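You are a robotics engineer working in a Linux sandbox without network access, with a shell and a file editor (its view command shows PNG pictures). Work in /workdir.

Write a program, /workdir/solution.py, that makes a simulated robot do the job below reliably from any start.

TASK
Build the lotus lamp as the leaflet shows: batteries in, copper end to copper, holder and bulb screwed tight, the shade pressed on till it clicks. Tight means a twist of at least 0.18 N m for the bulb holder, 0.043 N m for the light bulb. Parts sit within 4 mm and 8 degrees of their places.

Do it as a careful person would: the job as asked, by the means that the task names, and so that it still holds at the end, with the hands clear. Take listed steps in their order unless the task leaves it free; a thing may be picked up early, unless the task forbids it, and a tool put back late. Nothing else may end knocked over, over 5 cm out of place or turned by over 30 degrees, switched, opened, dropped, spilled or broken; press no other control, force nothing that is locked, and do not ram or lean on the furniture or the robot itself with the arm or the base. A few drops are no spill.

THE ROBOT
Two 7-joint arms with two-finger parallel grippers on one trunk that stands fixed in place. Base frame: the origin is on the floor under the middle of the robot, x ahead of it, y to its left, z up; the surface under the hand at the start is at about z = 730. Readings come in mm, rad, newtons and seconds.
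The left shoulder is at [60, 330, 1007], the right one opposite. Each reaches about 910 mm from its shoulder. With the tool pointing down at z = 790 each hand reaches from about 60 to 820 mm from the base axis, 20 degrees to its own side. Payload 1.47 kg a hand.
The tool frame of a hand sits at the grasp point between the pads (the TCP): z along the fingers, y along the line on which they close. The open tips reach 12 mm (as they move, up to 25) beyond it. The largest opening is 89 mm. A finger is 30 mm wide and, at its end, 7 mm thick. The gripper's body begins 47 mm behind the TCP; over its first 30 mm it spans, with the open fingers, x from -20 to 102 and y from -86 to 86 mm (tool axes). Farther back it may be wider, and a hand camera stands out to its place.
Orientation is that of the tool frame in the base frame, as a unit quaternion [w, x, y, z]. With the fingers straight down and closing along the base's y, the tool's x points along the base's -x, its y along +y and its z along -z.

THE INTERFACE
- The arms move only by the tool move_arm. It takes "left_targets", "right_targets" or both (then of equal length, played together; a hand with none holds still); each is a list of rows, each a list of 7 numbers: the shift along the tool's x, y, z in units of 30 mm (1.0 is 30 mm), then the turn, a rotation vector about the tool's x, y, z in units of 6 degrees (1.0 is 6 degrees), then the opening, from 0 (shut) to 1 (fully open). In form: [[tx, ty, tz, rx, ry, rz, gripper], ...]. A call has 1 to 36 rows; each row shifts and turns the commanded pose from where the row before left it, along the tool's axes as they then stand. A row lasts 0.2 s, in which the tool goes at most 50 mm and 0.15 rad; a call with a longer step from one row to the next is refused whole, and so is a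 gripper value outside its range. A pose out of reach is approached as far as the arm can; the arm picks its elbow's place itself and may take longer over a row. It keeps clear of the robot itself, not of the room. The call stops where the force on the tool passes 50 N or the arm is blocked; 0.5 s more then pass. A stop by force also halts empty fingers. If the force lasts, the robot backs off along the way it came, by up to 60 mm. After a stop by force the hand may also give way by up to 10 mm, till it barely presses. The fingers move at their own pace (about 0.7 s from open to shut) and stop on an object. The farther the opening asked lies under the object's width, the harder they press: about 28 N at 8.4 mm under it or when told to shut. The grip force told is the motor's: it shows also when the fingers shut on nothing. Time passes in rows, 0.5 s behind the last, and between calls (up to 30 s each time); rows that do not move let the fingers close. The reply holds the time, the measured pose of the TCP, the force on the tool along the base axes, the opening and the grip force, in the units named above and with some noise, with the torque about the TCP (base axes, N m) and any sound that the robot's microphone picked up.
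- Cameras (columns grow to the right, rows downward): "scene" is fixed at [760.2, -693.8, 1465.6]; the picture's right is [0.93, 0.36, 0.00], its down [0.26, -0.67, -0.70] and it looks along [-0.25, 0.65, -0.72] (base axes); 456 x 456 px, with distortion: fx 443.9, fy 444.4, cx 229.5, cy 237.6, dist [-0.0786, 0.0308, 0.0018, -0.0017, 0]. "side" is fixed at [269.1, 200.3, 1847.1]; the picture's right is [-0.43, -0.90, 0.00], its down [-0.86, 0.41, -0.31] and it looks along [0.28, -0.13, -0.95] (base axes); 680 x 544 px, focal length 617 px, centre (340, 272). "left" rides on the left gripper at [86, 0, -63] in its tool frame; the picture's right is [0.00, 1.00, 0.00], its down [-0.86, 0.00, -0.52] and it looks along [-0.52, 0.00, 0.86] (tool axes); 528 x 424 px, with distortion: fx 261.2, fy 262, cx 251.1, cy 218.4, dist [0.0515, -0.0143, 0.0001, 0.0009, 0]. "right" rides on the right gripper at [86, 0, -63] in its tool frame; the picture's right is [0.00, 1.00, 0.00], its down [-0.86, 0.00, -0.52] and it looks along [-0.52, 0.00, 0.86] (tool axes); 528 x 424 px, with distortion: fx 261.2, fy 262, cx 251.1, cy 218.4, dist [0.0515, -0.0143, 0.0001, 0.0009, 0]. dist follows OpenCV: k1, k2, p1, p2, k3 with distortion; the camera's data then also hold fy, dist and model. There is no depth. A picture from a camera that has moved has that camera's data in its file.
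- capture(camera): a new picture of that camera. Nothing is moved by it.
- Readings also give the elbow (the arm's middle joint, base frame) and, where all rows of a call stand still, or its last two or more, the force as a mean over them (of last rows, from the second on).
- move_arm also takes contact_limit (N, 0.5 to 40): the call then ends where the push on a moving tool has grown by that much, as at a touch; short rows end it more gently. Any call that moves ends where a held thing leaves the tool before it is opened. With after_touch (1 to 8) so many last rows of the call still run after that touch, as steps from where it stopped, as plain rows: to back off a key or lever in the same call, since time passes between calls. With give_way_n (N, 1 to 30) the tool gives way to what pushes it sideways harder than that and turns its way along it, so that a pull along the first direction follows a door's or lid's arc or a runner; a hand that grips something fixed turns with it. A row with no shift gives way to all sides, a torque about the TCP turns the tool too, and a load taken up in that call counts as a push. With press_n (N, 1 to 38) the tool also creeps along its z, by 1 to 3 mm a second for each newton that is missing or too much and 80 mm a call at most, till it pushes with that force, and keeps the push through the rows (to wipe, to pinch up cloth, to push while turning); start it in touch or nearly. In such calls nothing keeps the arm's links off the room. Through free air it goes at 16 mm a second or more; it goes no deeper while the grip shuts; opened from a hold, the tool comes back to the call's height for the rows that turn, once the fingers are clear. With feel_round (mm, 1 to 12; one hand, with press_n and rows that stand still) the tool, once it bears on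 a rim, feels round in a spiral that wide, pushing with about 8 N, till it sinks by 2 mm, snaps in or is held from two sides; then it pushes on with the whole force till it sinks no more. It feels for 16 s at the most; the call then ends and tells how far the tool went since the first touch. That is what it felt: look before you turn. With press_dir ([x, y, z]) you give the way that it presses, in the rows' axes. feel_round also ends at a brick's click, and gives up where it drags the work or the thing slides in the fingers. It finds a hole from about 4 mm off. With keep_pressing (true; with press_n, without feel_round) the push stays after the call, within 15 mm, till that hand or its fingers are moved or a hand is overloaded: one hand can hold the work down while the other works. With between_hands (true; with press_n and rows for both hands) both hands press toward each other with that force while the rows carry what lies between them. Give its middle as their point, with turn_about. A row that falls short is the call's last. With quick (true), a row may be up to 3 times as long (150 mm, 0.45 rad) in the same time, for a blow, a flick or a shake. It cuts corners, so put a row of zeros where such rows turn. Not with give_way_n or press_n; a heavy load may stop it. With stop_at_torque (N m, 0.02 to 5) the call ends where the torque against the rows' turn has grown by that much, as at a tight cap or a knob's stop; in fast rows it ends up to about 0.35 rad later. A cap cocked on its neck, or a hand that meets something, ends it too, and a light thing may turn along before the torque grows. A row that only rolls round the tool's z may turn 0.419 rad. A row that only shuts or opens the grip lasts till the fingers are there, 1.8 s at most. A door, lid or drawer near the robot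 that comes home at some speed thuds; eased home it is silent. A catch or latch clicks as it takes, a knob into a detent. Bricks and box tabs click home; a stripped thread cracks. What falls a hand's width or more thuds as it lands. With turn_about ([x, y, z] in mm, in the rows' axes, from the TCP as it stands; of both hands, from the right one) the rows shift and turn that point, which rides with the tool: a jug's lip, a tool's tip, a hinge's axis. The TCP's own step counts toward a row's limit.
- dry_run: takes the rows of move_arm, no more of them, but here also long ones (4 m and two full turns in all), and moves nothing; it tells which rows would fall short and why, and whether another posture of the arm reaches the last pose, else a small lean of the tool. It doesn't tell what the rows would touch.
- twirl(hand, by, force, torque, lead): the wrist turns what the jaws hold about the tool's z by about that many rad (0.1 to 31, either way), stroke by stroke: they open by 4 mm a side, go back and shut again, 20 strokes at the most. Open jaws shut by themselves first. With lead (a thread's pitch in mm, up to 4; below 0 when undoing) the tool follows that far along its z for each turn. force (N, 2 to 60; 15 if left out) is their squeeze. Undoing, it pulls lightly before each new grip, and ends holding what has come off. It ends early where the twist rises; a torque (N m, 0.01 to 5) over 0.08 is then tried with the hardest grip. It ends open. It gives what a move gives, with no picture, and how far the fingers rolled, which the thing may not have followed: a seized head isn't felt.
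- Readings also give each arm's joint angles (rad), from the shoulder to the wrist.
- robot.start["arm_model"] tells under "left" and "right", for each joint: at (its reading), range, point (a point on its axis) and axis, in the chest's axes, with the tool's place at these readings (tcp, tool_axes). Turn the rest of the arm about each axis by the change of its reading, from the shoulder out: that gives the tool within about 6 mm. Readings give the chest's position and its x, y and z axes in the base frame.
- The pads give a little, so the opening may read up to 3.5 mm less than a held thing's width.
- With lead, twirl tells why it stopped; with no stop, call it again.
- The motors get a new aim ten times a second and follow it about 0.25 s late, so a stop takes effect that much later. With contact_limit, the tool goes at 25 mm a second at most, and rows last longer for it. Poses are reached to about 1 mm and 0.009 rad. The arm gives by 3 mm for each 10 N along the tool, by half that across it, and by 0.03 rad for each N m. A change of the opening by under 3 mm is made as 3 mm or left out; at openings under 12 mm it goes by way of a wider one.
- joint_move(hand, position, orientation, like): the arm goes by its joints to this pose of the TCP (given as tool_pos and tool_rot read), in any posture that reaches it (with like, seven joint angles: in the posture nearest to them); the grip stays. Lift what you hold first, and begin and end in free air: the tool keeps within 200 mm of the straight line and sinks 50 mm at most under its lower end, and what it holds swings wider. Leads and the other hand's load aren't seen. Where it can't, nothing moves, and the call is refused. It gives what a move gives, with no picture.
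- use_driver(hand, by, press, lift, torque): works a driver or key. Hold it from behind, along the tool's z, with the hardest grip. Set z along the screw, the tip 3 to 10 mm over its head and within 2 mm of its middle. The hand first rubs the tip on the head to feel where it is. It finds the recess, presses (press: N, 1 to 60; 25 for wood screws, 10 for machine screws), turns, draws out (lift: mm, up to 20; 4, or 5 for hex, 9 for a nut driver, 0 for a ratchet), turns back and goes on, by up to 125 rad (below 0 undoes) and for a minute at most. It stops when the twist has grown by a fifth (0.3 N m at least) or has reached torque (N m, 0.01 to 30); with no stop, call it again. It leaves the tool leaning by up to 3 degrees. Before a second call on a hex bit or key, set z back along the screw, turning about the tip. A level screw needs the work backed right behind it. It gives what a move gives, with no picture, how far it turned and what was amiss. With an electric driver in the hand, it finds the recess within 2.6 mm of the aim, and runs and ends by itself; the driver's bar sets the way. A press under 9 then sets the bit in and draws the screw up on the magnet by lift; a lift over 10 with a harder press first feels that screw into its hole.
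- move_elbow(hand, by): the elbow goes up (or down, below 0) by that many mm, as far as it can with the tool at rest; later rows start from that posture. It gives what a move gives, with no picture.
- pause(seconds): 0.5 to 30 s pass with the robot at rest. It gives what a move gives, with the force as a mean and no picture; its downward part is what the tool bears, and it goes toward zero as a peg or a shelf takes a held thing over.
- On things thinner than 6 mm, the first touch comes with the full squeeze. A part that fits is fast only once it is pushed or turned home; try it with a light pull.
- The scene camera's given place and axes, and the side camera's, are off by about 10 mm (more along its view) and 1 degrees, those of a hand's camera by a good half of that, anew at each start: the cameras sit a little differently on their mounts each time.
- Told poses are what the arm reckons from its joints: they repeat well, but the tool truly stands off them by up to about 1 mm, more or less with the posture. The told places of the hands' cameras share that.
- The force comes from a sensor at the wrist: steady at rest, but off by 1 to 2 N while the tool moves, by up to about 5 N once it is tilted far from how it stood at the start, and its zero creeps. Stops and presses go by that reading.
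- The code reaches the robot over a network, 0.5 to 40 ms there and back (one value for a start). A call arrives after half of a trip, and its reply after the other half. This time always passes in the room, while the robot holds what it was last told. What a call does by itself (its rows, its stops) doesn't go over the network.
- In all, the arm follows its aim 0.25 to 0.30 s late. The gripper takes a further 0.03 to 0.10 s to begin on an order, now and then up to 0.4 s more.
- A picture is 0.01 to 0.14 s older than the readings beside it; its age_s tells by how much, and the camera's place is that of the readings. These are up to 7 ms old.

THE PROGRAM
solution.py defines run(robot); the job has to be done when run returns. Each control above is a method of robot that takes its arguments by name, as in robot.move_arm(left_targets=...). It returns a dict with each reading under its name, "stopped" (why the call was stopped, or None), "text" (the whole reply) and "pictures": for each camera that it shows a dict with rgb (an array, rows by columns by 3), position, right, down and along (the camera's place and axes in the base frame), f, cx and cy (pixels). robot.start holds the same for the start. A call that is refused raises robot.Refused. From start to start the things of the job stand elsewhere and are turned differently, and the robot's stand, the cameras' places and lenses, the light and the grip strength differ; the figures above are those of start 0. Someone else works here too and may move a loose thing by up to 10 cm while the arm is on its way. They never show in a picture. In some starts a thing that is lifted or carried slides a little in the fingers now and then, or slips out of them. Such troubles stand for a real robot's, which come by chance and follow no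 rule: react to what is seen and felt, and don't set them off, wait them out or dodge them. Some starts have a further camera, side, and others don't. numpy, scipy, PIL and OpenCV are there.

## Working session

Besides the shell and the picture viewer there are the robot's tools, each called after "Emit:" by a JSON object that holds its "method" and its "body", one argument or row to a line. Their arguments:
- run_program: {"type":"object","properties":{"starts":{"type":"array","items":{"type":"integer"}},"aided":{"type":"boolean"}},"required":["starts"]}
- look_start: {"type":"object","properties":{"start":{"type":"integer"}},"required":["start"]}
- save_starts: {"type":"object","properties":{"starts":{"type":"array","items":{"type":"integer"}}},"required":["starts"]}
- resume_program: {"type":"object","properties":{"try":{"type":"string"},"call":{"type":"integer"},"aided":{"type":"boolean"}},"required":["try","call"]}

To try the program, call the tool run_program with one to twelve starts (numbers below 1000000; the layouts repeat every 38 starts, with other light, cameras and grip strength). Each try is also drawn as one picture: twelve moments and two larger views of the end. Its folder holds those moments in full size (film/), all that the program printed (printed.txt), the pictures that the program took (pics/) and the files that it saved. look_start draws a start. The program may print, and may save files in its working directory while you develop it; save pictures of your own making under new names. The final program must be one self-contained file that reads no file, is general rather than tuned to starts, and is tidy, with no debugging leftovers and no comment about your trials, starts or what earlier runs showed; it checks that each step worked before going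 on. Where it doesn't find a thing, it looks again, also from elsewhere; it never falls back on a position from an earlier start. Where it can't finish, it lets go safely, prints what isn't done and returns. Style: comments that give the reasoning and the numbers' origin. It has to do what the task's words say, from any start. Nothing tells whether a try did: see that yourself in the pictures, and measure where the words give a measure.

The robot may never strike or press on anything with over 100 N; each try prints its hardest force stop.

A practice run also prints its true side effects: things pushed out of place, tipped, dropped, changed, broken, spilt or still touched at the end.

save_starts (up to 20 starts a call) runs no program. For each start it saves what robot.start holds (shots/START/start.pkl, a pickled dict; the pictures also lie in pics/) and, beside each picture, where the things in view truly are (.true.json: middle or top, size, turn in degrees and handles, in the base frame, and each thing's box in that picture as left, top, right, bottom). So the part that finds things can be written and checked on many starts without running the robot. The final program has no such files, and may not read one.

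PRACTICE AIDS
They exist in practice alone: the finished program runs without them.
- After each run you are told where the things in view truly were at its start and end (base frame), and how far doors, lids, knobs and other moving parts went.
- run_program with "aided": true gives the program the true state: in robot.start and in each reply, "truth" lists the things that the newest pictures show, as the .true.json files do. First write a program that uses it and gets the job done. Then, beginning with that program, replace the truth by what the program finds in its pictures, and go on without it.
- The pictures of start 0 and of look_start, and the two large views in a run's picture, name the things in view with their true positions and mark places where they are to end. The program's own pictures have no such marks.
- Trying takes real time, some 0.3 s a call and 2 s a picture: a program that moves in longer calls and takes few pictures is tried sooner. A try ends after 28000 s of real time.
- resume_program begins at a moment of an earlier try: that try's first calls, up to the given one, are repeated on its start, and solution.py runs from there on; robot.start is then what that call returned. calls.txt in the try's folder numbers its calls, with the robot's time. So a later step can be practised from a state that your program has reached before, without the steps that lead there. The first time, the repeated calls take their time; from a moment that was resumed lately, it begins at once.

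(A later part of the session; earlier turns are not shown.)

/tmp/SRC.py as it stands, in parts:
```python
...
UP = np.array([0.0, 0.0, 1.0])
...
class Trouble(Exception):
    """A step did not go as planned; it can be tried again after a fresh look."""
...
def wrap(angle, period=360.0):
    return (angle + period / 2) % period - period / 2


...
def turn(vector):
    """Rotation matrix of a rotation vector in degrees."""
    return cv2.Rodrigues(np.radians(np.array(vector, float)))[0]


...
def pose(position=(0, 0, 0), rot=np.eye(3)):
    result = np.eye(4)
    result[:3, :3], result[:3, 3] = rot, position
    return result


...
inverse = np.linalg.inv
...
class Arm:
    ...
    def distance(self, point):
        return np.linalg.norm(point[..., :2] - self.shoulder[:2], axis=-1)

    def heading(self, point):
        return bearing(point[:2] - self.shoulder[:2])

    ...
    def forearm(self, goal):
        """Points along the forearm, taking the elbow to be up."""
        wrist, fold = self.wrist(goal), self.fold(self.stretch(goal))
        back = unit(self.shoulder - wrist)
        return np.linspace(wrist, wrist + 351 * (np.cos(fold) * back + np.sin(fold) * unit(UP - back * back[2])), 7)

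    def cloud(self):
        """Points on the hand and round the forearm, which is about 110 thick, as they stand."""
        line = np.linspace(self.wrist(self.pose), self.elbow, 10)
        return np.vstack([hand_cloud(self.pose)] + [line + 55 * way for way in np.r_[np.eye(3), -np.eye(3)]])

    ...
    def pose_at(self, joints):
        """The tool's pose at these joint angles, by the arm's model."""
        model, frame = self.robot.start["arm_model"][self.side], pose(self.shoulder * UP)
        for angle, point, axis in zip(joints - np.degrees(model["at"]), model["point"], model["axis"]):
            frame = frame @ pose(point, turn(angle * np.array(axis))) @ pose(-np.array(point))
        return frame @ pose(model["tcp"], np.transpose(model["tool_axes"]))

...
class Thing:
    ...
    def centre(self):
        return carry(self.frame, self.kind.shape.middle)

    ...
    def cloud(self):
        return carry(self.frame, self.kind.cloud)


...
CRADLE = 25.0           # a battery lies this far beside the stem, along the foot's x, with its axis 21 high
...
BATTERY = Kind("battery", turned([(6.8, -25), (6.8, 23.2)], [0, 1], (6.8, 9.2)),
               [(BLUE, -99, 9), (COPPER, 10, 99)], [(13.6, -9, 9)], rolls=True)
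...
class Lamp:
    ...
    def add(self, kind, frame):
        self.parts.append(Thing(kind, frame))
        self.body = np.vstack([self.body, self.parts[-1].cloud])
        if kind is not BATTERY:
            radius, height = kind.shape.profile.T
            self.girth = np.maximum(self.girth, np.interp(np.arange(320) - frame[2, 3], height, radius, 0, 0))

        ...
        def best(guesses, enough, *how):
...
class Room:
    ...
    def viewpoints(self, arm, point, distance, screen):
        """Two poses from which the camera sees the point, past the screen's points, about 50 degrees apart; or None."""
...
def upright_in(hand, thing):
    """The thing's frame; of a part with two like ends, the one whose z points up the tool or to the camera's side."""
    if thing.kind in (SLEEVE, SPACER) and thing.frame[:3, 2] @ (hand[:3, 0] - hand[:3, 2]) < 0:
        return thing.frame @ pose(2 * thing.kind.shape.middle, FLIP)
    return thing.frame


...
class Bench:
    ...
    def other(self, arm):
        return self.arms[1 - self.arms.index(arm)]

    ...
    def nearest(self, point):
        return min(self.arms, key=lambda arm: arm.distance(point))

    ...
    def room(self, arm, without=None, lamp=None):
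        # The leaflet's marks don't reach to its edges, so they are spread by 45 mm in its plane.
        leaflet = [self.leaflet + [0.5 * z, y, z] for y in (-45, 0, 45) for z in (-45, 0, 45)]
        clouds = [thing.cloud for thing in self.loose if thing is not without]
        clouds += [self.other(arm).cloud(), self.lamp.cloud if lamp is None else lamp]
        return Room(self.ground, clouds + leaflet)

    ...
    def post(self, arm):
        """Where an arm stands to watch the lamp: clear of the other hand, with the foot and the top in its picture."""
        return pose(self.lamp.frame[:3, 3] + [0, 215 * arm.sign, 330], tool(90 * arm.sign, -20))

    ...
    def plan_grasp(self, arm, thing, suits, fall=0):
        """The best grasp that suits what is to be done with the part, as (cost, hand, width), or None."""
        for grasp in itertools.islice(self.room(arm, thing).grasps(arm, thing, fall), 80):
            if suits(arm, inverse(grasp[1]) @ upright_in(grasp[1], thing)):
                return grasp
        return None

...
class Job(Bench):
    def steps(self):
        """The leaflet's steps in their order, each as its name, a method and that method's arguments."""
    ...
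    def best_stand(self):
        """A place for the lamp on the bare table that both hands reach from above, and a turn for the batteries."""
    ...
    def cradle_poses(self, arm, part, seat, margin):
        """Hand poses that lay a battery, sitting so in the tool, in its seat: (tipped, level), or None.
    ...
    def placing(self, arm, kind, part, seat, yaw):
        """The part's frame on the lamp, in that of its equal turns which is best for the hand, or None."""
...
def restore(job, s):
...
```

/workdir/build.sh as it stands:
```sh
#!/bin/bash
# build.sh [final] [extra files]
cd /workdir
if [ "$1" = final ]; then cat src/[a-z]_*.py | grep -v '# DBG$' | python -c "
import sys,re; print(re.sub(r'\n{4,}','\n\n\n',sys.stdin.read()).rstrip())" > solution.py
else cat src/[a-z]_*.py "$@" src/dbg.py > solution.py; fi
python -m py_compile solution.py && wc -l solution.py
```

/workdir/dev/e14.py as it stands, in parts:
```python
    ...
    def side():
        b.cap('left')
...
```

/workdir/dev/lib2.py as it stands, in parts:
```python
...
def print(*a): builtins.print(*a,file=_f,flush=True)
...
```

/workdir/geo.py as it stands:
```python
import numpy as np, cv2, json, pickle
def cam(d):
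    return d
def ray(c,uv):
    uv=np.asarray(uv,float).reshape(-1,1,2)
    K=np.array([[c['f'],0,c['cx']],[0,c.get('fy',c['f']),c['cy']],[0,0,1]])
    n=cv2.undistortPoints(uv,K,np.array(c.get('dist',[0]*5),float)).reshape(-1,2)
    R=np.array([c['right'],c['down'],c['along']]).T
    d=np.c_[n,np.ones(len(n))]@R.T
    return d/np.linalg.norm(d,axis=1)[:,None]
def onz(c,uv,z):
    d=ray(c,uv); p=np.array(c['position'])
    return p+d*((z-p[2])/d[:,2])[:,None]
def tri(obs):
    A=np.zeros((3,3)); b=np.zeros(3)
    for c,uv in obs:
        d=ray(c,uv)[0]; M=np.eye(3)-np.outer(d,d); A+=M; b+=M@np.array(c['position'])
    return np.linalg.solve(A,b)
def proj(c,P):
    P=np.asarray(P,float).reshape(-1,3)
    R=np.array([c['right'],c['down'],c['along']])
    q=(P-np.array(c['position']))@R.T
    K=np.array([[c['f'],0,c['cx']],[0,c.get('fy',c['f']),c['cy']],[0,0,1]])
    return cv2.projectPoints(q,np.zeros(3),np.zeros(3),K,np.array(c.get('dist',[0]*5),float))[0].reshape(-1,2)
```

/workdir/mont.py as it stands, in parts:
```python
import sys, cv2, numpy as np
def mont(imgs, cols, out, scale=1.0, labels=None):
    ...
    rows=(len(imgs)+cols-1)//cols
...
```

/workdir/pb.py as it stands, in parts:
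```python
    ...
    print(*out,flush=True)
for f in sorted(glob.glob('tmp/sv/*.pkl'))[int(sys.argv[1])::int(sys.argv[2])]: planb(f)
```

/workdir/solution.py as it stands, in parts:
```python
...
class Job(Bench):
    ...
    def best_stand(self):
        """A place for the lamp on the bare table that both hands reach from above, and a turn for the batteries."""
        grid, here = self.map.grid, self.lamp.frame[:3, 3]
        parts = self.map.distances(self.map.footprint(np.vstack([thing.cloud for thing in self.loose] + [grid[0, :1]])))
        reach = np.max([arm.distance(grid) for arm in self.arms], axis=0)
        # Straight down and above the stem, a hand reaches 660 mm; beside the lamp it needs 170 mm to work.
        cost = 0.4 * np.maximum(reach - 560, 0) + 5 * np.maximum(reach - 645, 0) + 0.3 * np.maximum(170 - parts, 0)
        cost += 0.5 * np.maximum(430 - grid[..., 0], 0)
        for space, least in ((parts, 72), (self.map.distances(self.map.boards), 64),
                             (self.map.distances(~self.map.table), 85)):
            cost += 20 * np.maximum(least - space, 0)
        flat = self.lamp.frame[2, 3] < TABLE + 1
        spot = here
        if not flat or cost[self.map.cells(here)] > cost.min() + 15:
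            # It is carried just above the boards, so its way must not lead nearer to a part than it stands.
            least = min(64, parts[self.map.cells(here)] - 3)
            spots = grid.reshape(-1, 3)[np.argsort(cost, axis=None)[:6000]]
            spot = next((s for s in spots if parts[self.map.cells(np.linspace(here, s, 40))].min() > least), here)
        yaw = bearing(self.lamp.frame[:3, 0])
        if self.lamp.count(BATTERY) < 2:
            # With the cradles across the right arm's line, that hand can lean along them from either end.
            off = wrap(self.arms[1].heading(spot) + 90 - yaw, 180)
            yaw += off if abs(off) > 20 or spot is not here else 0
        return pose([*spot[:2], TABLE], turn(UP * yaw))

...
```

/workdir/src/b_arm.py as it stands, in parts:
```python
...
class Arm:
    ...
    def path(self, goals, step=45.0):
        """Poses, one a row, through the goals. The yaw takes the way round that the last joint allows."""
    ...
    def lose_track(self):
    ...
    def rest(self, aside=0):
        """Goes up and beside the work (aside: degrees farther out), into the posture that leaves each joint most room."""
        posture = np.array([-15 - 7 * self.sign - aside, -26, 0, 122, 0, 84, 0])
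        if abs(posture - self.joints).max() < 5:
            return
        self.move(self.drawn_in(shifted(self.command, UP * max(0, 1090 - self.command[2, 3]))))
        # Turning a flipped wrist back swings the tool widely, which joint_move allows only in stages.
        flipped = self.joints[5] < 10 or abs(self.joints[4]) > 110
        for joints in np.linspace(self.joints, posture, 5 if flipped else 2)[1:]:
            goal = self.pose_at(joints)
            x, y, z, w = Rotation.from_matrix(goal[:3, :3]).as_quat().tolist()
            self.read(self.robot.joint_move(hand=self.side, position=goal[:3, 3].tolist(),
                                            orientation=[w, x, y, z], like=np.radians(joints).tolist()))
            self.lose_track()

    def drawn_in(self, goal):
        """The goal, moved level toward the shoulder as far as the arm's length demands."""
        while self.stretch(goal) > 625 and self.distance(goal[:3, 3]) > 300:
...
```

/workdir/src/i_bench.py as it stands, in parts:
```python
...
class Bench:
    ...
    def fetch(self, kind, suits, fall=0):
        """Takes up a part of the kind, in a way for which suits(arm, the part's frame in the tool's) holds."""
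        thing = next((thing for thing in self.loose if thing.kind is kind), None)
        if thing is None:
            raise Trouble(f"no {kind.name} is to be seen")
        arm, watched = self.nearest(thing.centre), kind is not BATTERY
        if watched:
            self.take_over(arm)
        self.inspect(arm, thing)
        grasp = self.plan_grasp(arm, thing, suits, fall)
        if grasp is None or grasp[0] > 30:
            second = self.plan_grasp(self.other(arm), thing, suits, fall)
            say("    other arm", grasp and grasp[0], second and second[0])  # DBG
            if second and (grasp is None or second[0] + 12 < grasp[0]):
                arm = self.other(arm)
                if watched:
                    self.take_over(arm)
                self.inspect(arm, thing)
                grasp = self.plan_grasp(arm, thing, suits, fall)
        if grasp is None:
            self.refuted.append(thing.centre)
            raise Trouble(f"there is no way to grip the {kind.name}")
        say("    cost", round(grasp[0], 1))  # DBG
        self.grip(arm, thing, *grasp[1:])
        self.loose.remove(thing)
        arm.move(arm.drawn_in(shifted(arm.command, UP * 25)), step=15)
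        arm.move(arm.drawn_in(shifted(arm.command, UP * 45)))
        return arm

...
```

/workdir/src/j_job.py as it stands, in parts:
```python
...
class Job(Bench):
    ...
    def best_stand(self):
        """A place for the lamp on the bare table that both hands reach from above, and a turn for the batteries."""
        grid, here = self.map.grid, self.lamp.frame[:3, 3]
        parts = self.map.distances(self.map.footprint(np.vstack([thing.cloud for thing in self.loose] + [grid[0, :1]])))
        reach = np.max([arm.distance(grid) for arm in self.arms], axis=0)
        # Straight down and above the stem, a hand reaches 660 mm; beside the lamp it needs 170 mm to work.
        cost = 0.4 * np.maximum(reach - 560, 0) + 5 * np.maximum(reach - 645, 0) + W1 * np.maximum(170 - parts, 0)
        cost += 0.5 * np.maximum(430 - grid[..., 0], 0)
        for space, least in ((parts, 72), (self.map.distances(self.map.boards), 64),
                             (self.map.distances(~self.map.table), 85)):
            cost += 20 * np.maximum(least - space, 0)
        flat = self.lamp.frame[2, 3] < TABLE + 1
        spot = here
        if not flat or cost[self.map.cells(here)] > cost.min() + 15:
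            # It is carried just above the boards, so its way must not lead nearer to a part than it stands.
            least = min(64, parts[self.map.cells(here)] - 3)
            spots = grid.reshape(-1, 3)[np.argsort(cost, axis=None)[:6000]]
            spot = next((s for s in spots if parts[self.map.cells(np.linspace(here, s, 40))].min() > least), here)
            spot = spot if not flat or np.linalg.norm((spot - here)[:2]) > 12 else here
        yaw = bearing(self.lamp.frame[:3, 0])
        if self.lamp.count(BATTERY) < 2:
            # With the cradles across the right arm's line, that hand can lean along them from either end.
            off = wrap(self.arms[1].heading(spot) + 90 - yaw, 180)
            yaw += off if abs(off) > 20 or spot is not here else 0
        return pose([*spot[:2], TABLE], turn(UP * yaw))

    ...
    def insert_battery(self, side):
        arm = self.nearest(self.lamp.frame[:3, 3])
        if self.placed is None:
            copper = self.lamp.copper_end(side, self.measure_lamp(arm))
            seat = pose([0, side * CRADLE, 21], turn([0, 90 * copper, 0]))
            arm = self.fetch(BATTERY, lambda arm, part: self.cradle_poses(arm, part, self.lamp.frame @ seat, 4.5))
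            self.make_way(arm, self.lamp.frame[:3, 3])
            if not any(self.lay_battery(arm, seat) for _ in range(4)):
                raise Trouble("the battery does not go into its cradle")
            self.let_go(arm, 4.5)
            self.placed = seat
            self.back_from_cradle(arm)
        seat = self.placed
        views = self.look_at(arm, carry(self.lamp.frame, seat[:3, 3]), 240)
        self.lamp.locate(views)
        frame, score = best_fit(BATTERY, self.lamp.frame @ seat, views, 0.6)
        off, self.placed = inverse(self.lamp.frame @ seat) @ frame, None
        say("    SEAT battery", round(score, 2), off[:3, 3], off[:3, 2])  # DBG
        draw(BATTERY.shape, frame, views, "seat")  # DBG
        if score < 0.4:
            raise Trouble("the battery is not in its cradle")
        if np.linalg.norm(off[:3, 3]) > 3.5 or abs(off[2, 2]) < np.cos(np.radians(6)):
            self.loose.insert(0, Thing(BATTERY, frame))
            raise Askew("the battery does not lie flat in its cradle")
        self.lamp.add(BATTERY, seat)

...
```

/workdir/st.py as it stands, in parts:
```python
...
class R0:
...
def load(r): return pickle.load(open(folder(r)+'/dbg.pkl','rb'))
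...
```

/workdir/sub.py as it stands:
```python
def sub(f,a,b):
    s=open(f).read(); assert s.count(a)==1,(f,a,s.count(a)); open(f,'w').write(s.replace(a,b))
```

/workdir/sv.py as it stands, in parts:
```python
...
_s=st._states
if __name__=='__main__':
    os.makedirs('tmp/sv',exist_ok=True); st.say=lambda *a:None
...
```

```bash
cd /workdir && cat > pl.py <<'E'
"""offline plan of a whole job on saved surveys"""
from st import *
import st
st.say=lambda *a:None
st.W1=float(os.environ.get('W1',.3)); M=float(os.environ.get('M',3.5))
def rest(a): a.pose=a.pose_at(np.array([-15-7*a.sign,-26,0,122,0,84,0])); a.command=a.pose; a.elbow=a.forearm(a.pose)[-1]
def put(a,p): a.pose=a.command=p; a.elbow=a.forearm(p)[-1]
def plan(f,stand_only=False):
    j=Job(R0); restore(j,pickle.load(open(f,'rb'))); g=j.best_stand(); j.lamp.frame=g
    d=sorted((round(np.linalg.norm((t.centre-g[:3,3])[:2])),t.kind.name[:10]) for t in j.loose)[:2]
    out=[f[-6:-4],str(g[:2,3].round()),'reach %.0f'%max(a.distance(g[:3,3]) for a in j.arms),str(d)]
    if stand_only: return print(*out)
    for name,step,*args in j.steps():
        if 'ing the' in name: continue
        if os.environ.get('BAT') and 'battery' not in name: break
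        g=j.lamp.frame
        if 'battery' in name:
            kind=BATTERY; fall=0; side=args[0]; seat=pose([0,side*CRADLE,21],turn([0,-90*side,0])); suits=lambda arm,part:j.cradle_poses(arm,part,j.lamp.frame@seat,M)
        else:
            kind,h,yaw=args; fall=max(0,170-h)/(2 if kind.period else 4); suits=lambda arm,part:j.placing(arm,kind,part,h,yaw) is not None; seat=pose(UP*h,turn(UP*(90+yaw)))
        th=next(t for t in j.loose if t.kind is kind); best=None
        for arm in (j.nearest(th.centre),j.other(j.nearest(th.centre))):
            o=j.other(arm)
            rest(o) if kind is BATTERY or (th.centre[1]-g[1,3])*o.sign>20 else put(o,j.post(o))
            screen=j.lamp.cloud[j.lamp.body[:,2]>45]
            gr=j.plan_grasp(arm,th,suits,fall)
            if gr and (best is None or gr[0]+12<best[0][0]): best=(gr,arm,j.room(arm).viewpoints(arm,th.centre,165+kind.radius/2,screen))
            if gr and gr[0]<=30: break
        if best is None: out.append(f'| {name[4:]}:NOGRASP')
        else:
            gr,arm,v=best; part=inverse(gr[1])@upright_in(gr[1],th); lean='%.0f'%np.degrees(np.arctan2(part[0,2],-part[2,2]))
            if v is None or gr[0]>45: out.append(f"| {name[4:]}:{'NOVIEW ' if v is None else ''}{arm.side[0]}{'%.0f/'%gr[0]+lean}")
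        j.loose.remove(th); j.lamp.add(kind,seat)
    print(*out,flush=True)
if __name__=='__main__':
    for f in sorted(glob.glob('tmp/sv/*.pkl'))[int(sys.argv[1])::int(sys.argv[2])]: plan(f,len(sys.argv)>3)
E
(W1=.3 timeout 570 python pl.py 0 2 > tmp/p0.txt 2>&1) & (W1=.3 timeout 570 python pl.py 1 2 > tmp/p1.txt 2>&1); wait; cat tmp/p0.txt tmp/p1.txt | sort
```

```text
00 [436.  74.] reach 552 [(187, 'bulb holde'), (192, 'stem sleev')] | first battery:r46/120
01 [484. 126.] reach 623 [(126, 'battery'), (139, 'stamen cro')] | first battery:NOGRASP | leaf pair at 70 mm:r81/-40 | leaf pair at 98 mm:r52/-0
02 [434. 104.] reach 573 [(98, 'stem sleev'), (111, 'battery')]
04 [442. 150.] reach 614 [(130, 'light bulb'), (199, 'battery')]
05 [532.  80.] reach 625 [(158, 'battery'), (162, 'stem sleev')] | first battery:NOGRASP | leaf pair at 70 mm:r47/-40 | leaf pair at 98 mm:r56/-45
08 [436.  86.] reach 561 [(87, 'stem sleev'), (105, 'battery')]
09 [427.  52.] reach 529 [(122, 'stamen cro'), (131, 'stem sleev')]
13 [484.  98.] reach 602 [(175, 'battery'), (190, 'stamen cro')] | first battery:NOGRASP | leaf pair at 70 mm:r89/40
23 [500. 132.] reach 638 [(96, 'light bulb'), (103, 'battery')] | first battery:NOGRASP | leaf pair at 70 mm:r68/-40 | leaf pair at 98 mm:r55/10
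25 [430.  90.] reach 560 [(158, 'battery'), (174, 'stamen cro')] | leaf pair at 70 mm:r69/20
26 [494.  10.] reach 551 [(124, 'stem sleev'), (126, 'spacer')]
27 [532.  28.] reach 592 [(95, 'stem sleev'), (101, 'stem sleev')] | leaf pair at 70 mm:r54/-40 | stem sleeve at 82 mm:r49/120 | leaf pair at 98 mm:r57/-0
28 [430.  92.] reach 561 [(139, 'stem sleev'), (148, 'battery')] | leaf pair at 98 mm:r46/-40
33 [486. 106.] reach 610 [(116, 'light bulb'), (139, 'spacer')] | second battery:NOGRASP | leaf pair at 70 mm:r66/-40
37 [494. -22.] reach 559 [(139, 'spacer'), (139, 'stem sleev')] | second battery:r74/-42 | leaf pair at 70 mm:r58/0 | leaf pair at 98 mm:r73/40 | light bulb at 236 mm:r49/90
```

```bash
cd /workdir && cat > pb.py <<'E'
"""offline plan of the batteries on saved surveys: both arms, both yaws"""
from pl import *
def planb(f):
    j=Job(R0); restore(j,pickle.load(open(f,'rb'))); g=j.best_stand()
    out=[f[-6:-4],str(g[:2,3].round()),'reach',str([round(a.distance(g[:3,3])) for a in j.arms])]
    for a in j.arms: rest(a)
    bats=[t for t in j.loose if t.kind is BATTERY]; out.append(str([t.centre[:2].round() for t in bats]))
    arm=j.arms[0]
    j.lamp.frame=pose(g[:3,3],turn(UP*(arm.heading(g[:3,3])+90)))
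    for th in bats:
        for side in (1,-1):
            seat=pose([0,side*CRADLE,21],turn([0,-90*side,0])); suits=lambda arm,part:j.cradle_poses(arm,part,j.lamp.frame@seat,4.5)
            gr=j.plan_grasp(arm,th,suits,0)
            out.append(f'[{side}] '+('NONE' if gr is None else f'{gr[0]:.0f}'))
    print(*out,flush=True)
for f in sorted(glob.glob('tmp/sv/*.pkl'))[int(sys.argv[1])::int(sys.argv[2])]: planb(f)
E
(W1=.5 timeout 570 python pb.py 0 2 > tmp/p0.txt 2>&1) & (W1=.5 timeout 570 python pb.py 1 2 > tmp/p1.txt 2>&1); wait; cat tmp/p0.txt tmp/p1.txt | sort; cat lay.py | head -30
```

```text
00 [436.  76.] reach [454, 553] [array([ 394., -183.]), array([ 382., -119.])] [1] 22 [-1] 22 [1] 17 [-1] 17
01 [484. 128.] reach [470, 624] [array([528.,   7.]), array([526., -58.])] [1] 22 [-1] 22 [1] 20 [-1] 20
02 [434. 160.] reach [411, 616] [array([463.,  -4.]), array([458., -68.])] [1] 23 [-1] 23 [1] 22 [-1] 22
04 [442. 150.] reach [422, 614] [array([339., -19.]), array([339., -85.])] [1] 22 [-1] 22 [1] 19 [-1] 19
05 [532.  96.] reach [527, 636] [array([532., -78.]), array([ 534., -143.])] [1] 20 [-1] 20 [1] 17 [-1] 17
08 [436. 194.] reach [400, 645] [array([440., -84.]), array([440., -19.])] [1] 28 [-1] 28 [1] 22 [-1] 22
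09 [427.  52.] reach [460, 529] [array([ 352., -139.]), array([ 350., -203.])] [1] 17 [-1] 17 [1] 16 [-1] 16
13 [484.  98.] reach [483, 602] [array([493., -77.]), array([ 495., -142.])] [1] 19 [-1] 19 [1] 17 [-1] 17
23 [510. 132.] reach [492, 645] [array([503., -36.]), array([502.,  29.])] [1] 20 [-1] 26 [1] 23 [-1] 28
25 [430.  90.] reach [441, 560] [array([ 440., -133.]), array([440., -68.])] [1] 19 [-1] 19 [1] 21 [-1] 21
26 [496.  10.] reach [541, 553] [array([ 491., -168.]), array([ 491., -233.])] [1] 19 [-1] 19 [1] 20 [-1] 20
27 [532. 108.] reach [522, 644] [array([ 560., -146.]), array([565., -81.])] [1] 20 [-1] 20 [1] 17 [-1] 17
28 [430. 128.] reach [422, 589] [array([ 406., -117.]), array([396., -52.])] [1] 24 [-1] 24 [1] 23 [-1] 23
33 [486. 106.] reach [481, 610] [array([ 490., -119.]), array([ 490., -185.])] [1] 17 [-1] 17 [1] 15 [-1] 15
37 [494. -22.] reach [559, 532] [array([ 489., -170.]), array([ 489., -234.])] [1] 15 [-1] 20 [1] NONE [-1] NONE
import json,glob,numpy as np,cv2
from geo import *
from mont import mont
ims=[]
for s in range(38):
    c=json.load(open(f'shots/{s}/pics/000_side.json')); im=cv2.imread(f'shots/{s}/pics/000_side.png')
    S=.2*1.0
    y,x=np.meshgrid(np.arange(750,-600,-1/S/1.25*1.0),np.arange(1000,200,-1/S/1.25*1.0))
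    uv=proj(c,np.stack([x,y,0*x+736],-1).reshape(-1,3)).reshape(*x.shape,2).astype(np.float32)
    w=cv2.remap(im,uv[...,0],uv[...,1],cv2.INTER_LINEAR)
    th={}
    for f in glob.glob(f'shots/{s}/pics/*.true.json'):
        for t in json.load(open(f))['things']: th[(t['name'],tuple(t['centre']))]=t
    P=lambda p:(int((750-p[1])*.25),int((1000-p[0])*.25))
    for t in th.values(): cv2.circle(w,P(t['centre']),max(2,int(t['size'][0]/8)),(0,0,255) if t['name']=='lamp foot' else (255,255,0),1)
    for sh in ((60,330),(60,-330)): cv2.circle(w,P(sh),int(640*.25),(0,255,255),1)
    ims.append(w)
mont(ims[:20],4,'tmp/a.png',1,list(range(20))); mont(ims[20:],4,'tmp/b.png',1,list(range(20,38)))
```

```bash
cd /workdir && cat > /tmp/e.py <<'E'
import sys; sys.path.insert(0,'/workdir')
from sub import sub
sub('src/j_job.py','+ W1 * np.maximum','+ 0.3 * np.maximum')
sub('src/j_job.py','''            # With the cradles across the right arm's line, that hand can lean along them from either end.
            off = wrap(self.arms[1].heading(spot) + 90 - yaw, 180)''','''            # With the cradles across the nearer arm's line, that hand can lean along them from either end.
            off = wrap(self.nearest(spot).heading(spot) + 90 - yaw, 180)''')
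sub('src/j_job.py','''self.cradle_poses(arm, part, self.lamp.frame @ seat, 4.5))''','''self.cradle_poses(arm, part, self.lamp.frame @ seat, 4.5))''')
sub('src/j_job.py','self.loose.insert(0, Thing(BATTERY, frame))','self.loose.append(Thing(BATTERY, frame))')
sub('src/i_bench.py','''        thing = next((thing for thing in self.loose if thing.kind is kind), None)
        if thing is None:
            raise Trouble(f"no {kind.name} is to be seen")
        arm, watched = self.nearest(thing.centre), kind is not BATTERY
''','''        things, stand = [thing for thing in self.loose if thing.kind is kind], self.lamp.frame[:3, 3]
        if not things:
            raise Trouble(f"no {kind.name} is to be seen")
        # Of like parts the one nearest to the lamp goes first, before leaves and petals spread toward it.
        thing, watched = min(things, key=lambda thing: np.linalg.norm(thing.centre - stand)), kind is not BATTERY
        arm = self.nearest(thing.centre if watched else stand)
''')
sub('src/b_arm.py','''                                            orientation=[w, x, y, z], like=np.radians(joints).tolist()))
            self.lose_track()
''','''                                            orientation=[w, x, y, z], like=np.radians(joints).tolist()))
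            self.lose_track()
            if self.stopped:
                raise Trouble(f"the {self.side} hand did not get to its rest ({self.stopped})")
''')
sub('pl.py',"th=next(t for t in j.loose if t.kind is kind); best=None","th=min((t for t in j.loose if t.kind is kind),key=lambda t:np.linalg.norm(t.centre-g[:3,3])); best=None; first=j.nearest(g[:3,3] if kind is BATTERY else th.centre)")
sub('pl.py',"for arm in (j.nearest(th.centre),j.other(j.nearest(th.centre))):","for arm in (first,j.other(first)):")
E
python /tmp/e.py && cat src/dbg.py && (M=4.5 timeout 570 python pl.py 0 2 > tmp/p0.txt 2>&1) & (sleep 2; cd /workdir; M=4.5 timeout 570 python pl.py 1 2 > tmp/p1.txt 2>&1); wait; cd /workdir; cat tmp/p0.txt tmp/p1.txt | sort
```

```text
import builtins, pickle, time, traceback, os
MAX_TROUBLES = 6
def enough():
    _now['k'] += 1
    return _now['k'] >= MAX_TROUBLES
_log = open('log.txt', 'a')
np.set_printoptions(precision=2, suppress=True, linewidth=200)
def say(*a): builtins.print(*a, file=_log, flush=True)
_now = {'clock': 0, 'n': 0, 't0': time.time(), 'crops': [], 'k': 0}
def clock(): return '%.0f s, call %d, real %.0f' % (_now['clock'], _now['n'], time.time() - _now['t0'])
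def where(): return [f'{f.name}:{f.lineno}' for f in traceback.extract_tb(__import__('sys').exc_info()[2])][1:]
_read = Arm.read
def read(self, reply):
    _read(self, reply); _now['clock'] = reply.get('clock', 0)
    self.text = ' | '.join(l for l in reply.get('text', '').split('\n') if not any(k in l for k in ('tool_', 'elbow', 'joint', 'chest', 'finger_', 'wrist_', 'clock', 'mean force')))
    if 'heard' in reply.get('text', '') or (self.stopped and not any(k in self.stopped for k in ('as much as was asked','it sank','torque asked'))): say('    HEARD', self.text, self.force, self.pose[:3, 3])
Arm.read = read
_shots = []
def look(self):
    pic = self.robot.capture(camera=self.side)["pictures"][self.side]
    view = View(pic, self); view.number = len(_shots)
    _shots.append(dict(side=self.side, pose=self.pose, gap=self.gap, mount=self.mount, pic={k: (cv2.imencode('.png', np.asarray(v, np.uint8))[1] if k == 'rgb' else v) for k, v in pic.items()}))
    return view
Arm.look = look
_fits = []
def draw(shape, frame, views, label):
    _fits.append((label, frame, [(v.number, v.eye) for v in views]))
    for v in views:
        pts = carry(frame, shape.edges(carry(inverse(frame), v.eye))[0])
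        if not len(pts): continue
        uv = v.project(pts); lo, hi = np.clip(uv.min(0), 0, 528), np.clip(uv.max(0), 0, 528); c = (lo + hi) / 2; h = (hi - lo).max() * .6 + 6; S = 100 / h
        M = np.array([[S, 0, 100 - S * c[0]], [0, S, 100 - S * c[1]]]); im = cv2.warpAffine(v.rgb[..., ::-1].copy(), M, (200, 200), flags=cv2.INTER_CUBIC)
        im = (255 * (im / 255.) ** .8).astype(np.uint8)
        for q in uv[v.shows(pts)]: cv2.circle(im, tuple(int(a * 8) for a in M @ [*q, 1]), 3, (0, 0, 255), -1, cv2.LINE_AA, 3)
        cv2.putText(im, '%d %s' % (v.number, label), (2, 12), cv2.FONT_HERSHEY_SIMPLEX, .42, (0, 255, 255), 1)
        _now['crops'].append(im)
def dump():
    pickle.dump(dict(shots=_shots, fits=_fits, crops=[cv2.imencode('.jpg', c)[1] for c in _now['crops']]), open('dbg.pkl', 'wb'))
class _Counted:
    def __init__(s, r): s._r = r
    def __getattr__(s, k):
        f = getattr(s._r, k)
        if k in ('start', 'Refused'): return f
        def g(**kw):
            r = f(**kw)
            _now['n'] += 1
            return r
        return g
_run = run
def run(robot):
    try: _run(_Counted(robot))
    finally: say('end', clock()); dump()
_states = []
def _kinds(): return {k.name: k for k in globals().values() if isinstance(k, Kind)}
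def snap(job, label, left=None):
    T = lambda t: (t.kind.name, t.frame.copy())
    if job.map is None: return
    _states.append(dict(label=label, call=_now['n'], left=left, lamp=job.lamp.frame.copy(), parts=[T(p) for p in job.lamp.parts[2:]], loose=[T(t) for t in job.loose],
        leaflet=job.leaflet, boards=np.packbits(job.map.boards), table=np.packbits(job.map.table), worker=job.worker and job.worker.side, placed=job.placed, skew=job.skew,
        held=job.held and (job.held[0].side, T(job.held[1])), origin=job.origin and T(job.origin),
        arms=[{k: getattr(a, k) for k in ('mount', 'pose', 'command', 'adrift', 'opening', 'gap', 'joints', 'squeeze', 'force', 'elbow', 'heard')} for a in job.arms]))
def restore(job, s):
    K = _kinds(); T = lambda t: Thing(K[t[0]], np.array(t[1]))
    job.lamp = Lamp(np.array(s['lamp']))
    for n, f in s['parts']: job.lamp.add(K[n], np.array(f))
    job.loose, job.leaflet, job.skew = [T(t) for t in s['loose']], s['leaflet'], s['skew']
    m = job.map = Map.__new__(Map)
    x, y = np.meshgrid(np.arange(180, 960, CELL), np.arange(-640, 820, CELL), indexing="ij"); m.grid = np.dstack([x, y, np.full(x.shape, TABLE + 15)])
    m.boards, m.table = (np.unpackbits(s[k])[:x.size].reshape(x.shape) > 0 for k in ('boards', 'table')); m.free = m.table.copy()
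    A = {a.side: a for a in job.arms}
    for a, d in zip(job.arms, s['arms']): a.__dict__.update(d)
    job.placed = s.get('placed')
    job.worker = A.get(s['worker']); job.held = s['held'] and (A[s['held'][0]], T(s['held'][1])); job.origin = s['origin'] and T(s['origin'])
def dump():
    pickle.dump(dict(shots=_shots, fits=_fits, states=_states, crops=[cv2.imencode('.jpg', c)[1] for c in _now['crops']]), open('dbg.pkl', 'wb'))
def resume(job, steps):
    if '_RESUME' not in globals(): return steps, False
    import base64, zlib
    s = pickle.loads(zlib.decompress(base64.b64decode(_RESUME))); restore(job, s); _now['n'] = s['call']
    return steps[len(steps) - s['left']:], True
00 [436.  74.] reach 552 [(187, 'bulb holde'), (192, 'stem sleev')] | leaf pair at 70 mm:r46/-40
01 [484. 126.] reach 623 [(126, 'battery'), (139, 'stamen cro')] | leaf pair at 70 mm:r66/-0 | leaf pair at 98 mm:r68/30
02 [434. 104.] reach 573 [(98, 'stem sleev'), (111, 'battery')]
04 [442. 150.] reach 614 [(130, 'light bulb'), (199, 'battery')]
05 [532.  80.] reach 625 [(158, 'battery'), (162, 'stem sleev')] | leaf pair at 70 mm:r47/-40 | leaf pair at 98 mm:r58/30
08 [436.  86.] reach 561 [(87, 'stem sleev'), (105, 'battery')]
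09 [427.  52.] reach 529 [(122, 'stamen cro'), (131, 'stem sleev')]
13 [484.  98.] reach 602 [(175, 'battery'), (190, 'stamen cro')] | leaf pair at 98 mm:r75/40
23 [500. 132.] reach 638 [(96, 'light bulb'), (103, 'battery')] | leaf pair at 70 mm:r58/-40 | leaf pair at 98 mm:r68/30
25 [430.  90.] reach 560 [(158, 'battery'), (174, 'stamen cro')] | leaf pair at 98 mm:r55/20
26 [494.  10.] reach 551 [(124, 'stem sleev'), (126, 'spacer')]
27 [532.  28.] reach 592 [(95, 'stem sleev'), (101, 'stem sleev')] | leaf pair at 70 mm:r66/-40 | leaf pair at 98 mm:r54/-40
28 [430.  92.] reach 561 [(139, 'stem sleev'), (148, 'battery')] | leaf pair at 70 mm:r46/-40 | leaf pair at 98 mm:r47/-0
33 [486. 106.] reach 610 [(116, 'light bulb'), (139, 'spacer')] | leaf pair at 70 mm:r66/-40
37 [494. -22.] reach 559 [(139, 'spacer'), (139, 'stem sleev')] | second battery:r74/-42 | leaf pair at 70 mm:r58/0 | leaf pair at 98 mm:r73/40 | light bulb at 236 mm:r49/90
```

```bash
cd /workdir && grep -n "W1" -r src; grep -n "nearest(spot)\|did not get to its rest\|Of like parts" -r src; ./build.sh && ls runs | tail -3
```

```text
src/i_bench.py:186:        # Of like parts the one nearest to the lamp goes first, before leaves and petals spread toward it.
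src/b_arm.py:217:                raise Trouble(f"the {self.side} hand did not get to its rest ({self.stopped})")
src/j_job.py:41:            off = wrap(self.nearest(spot).heading(spot) + 90 - yaw, 180)
1945 solution.py
034_start102
034_start103
034_start104
```

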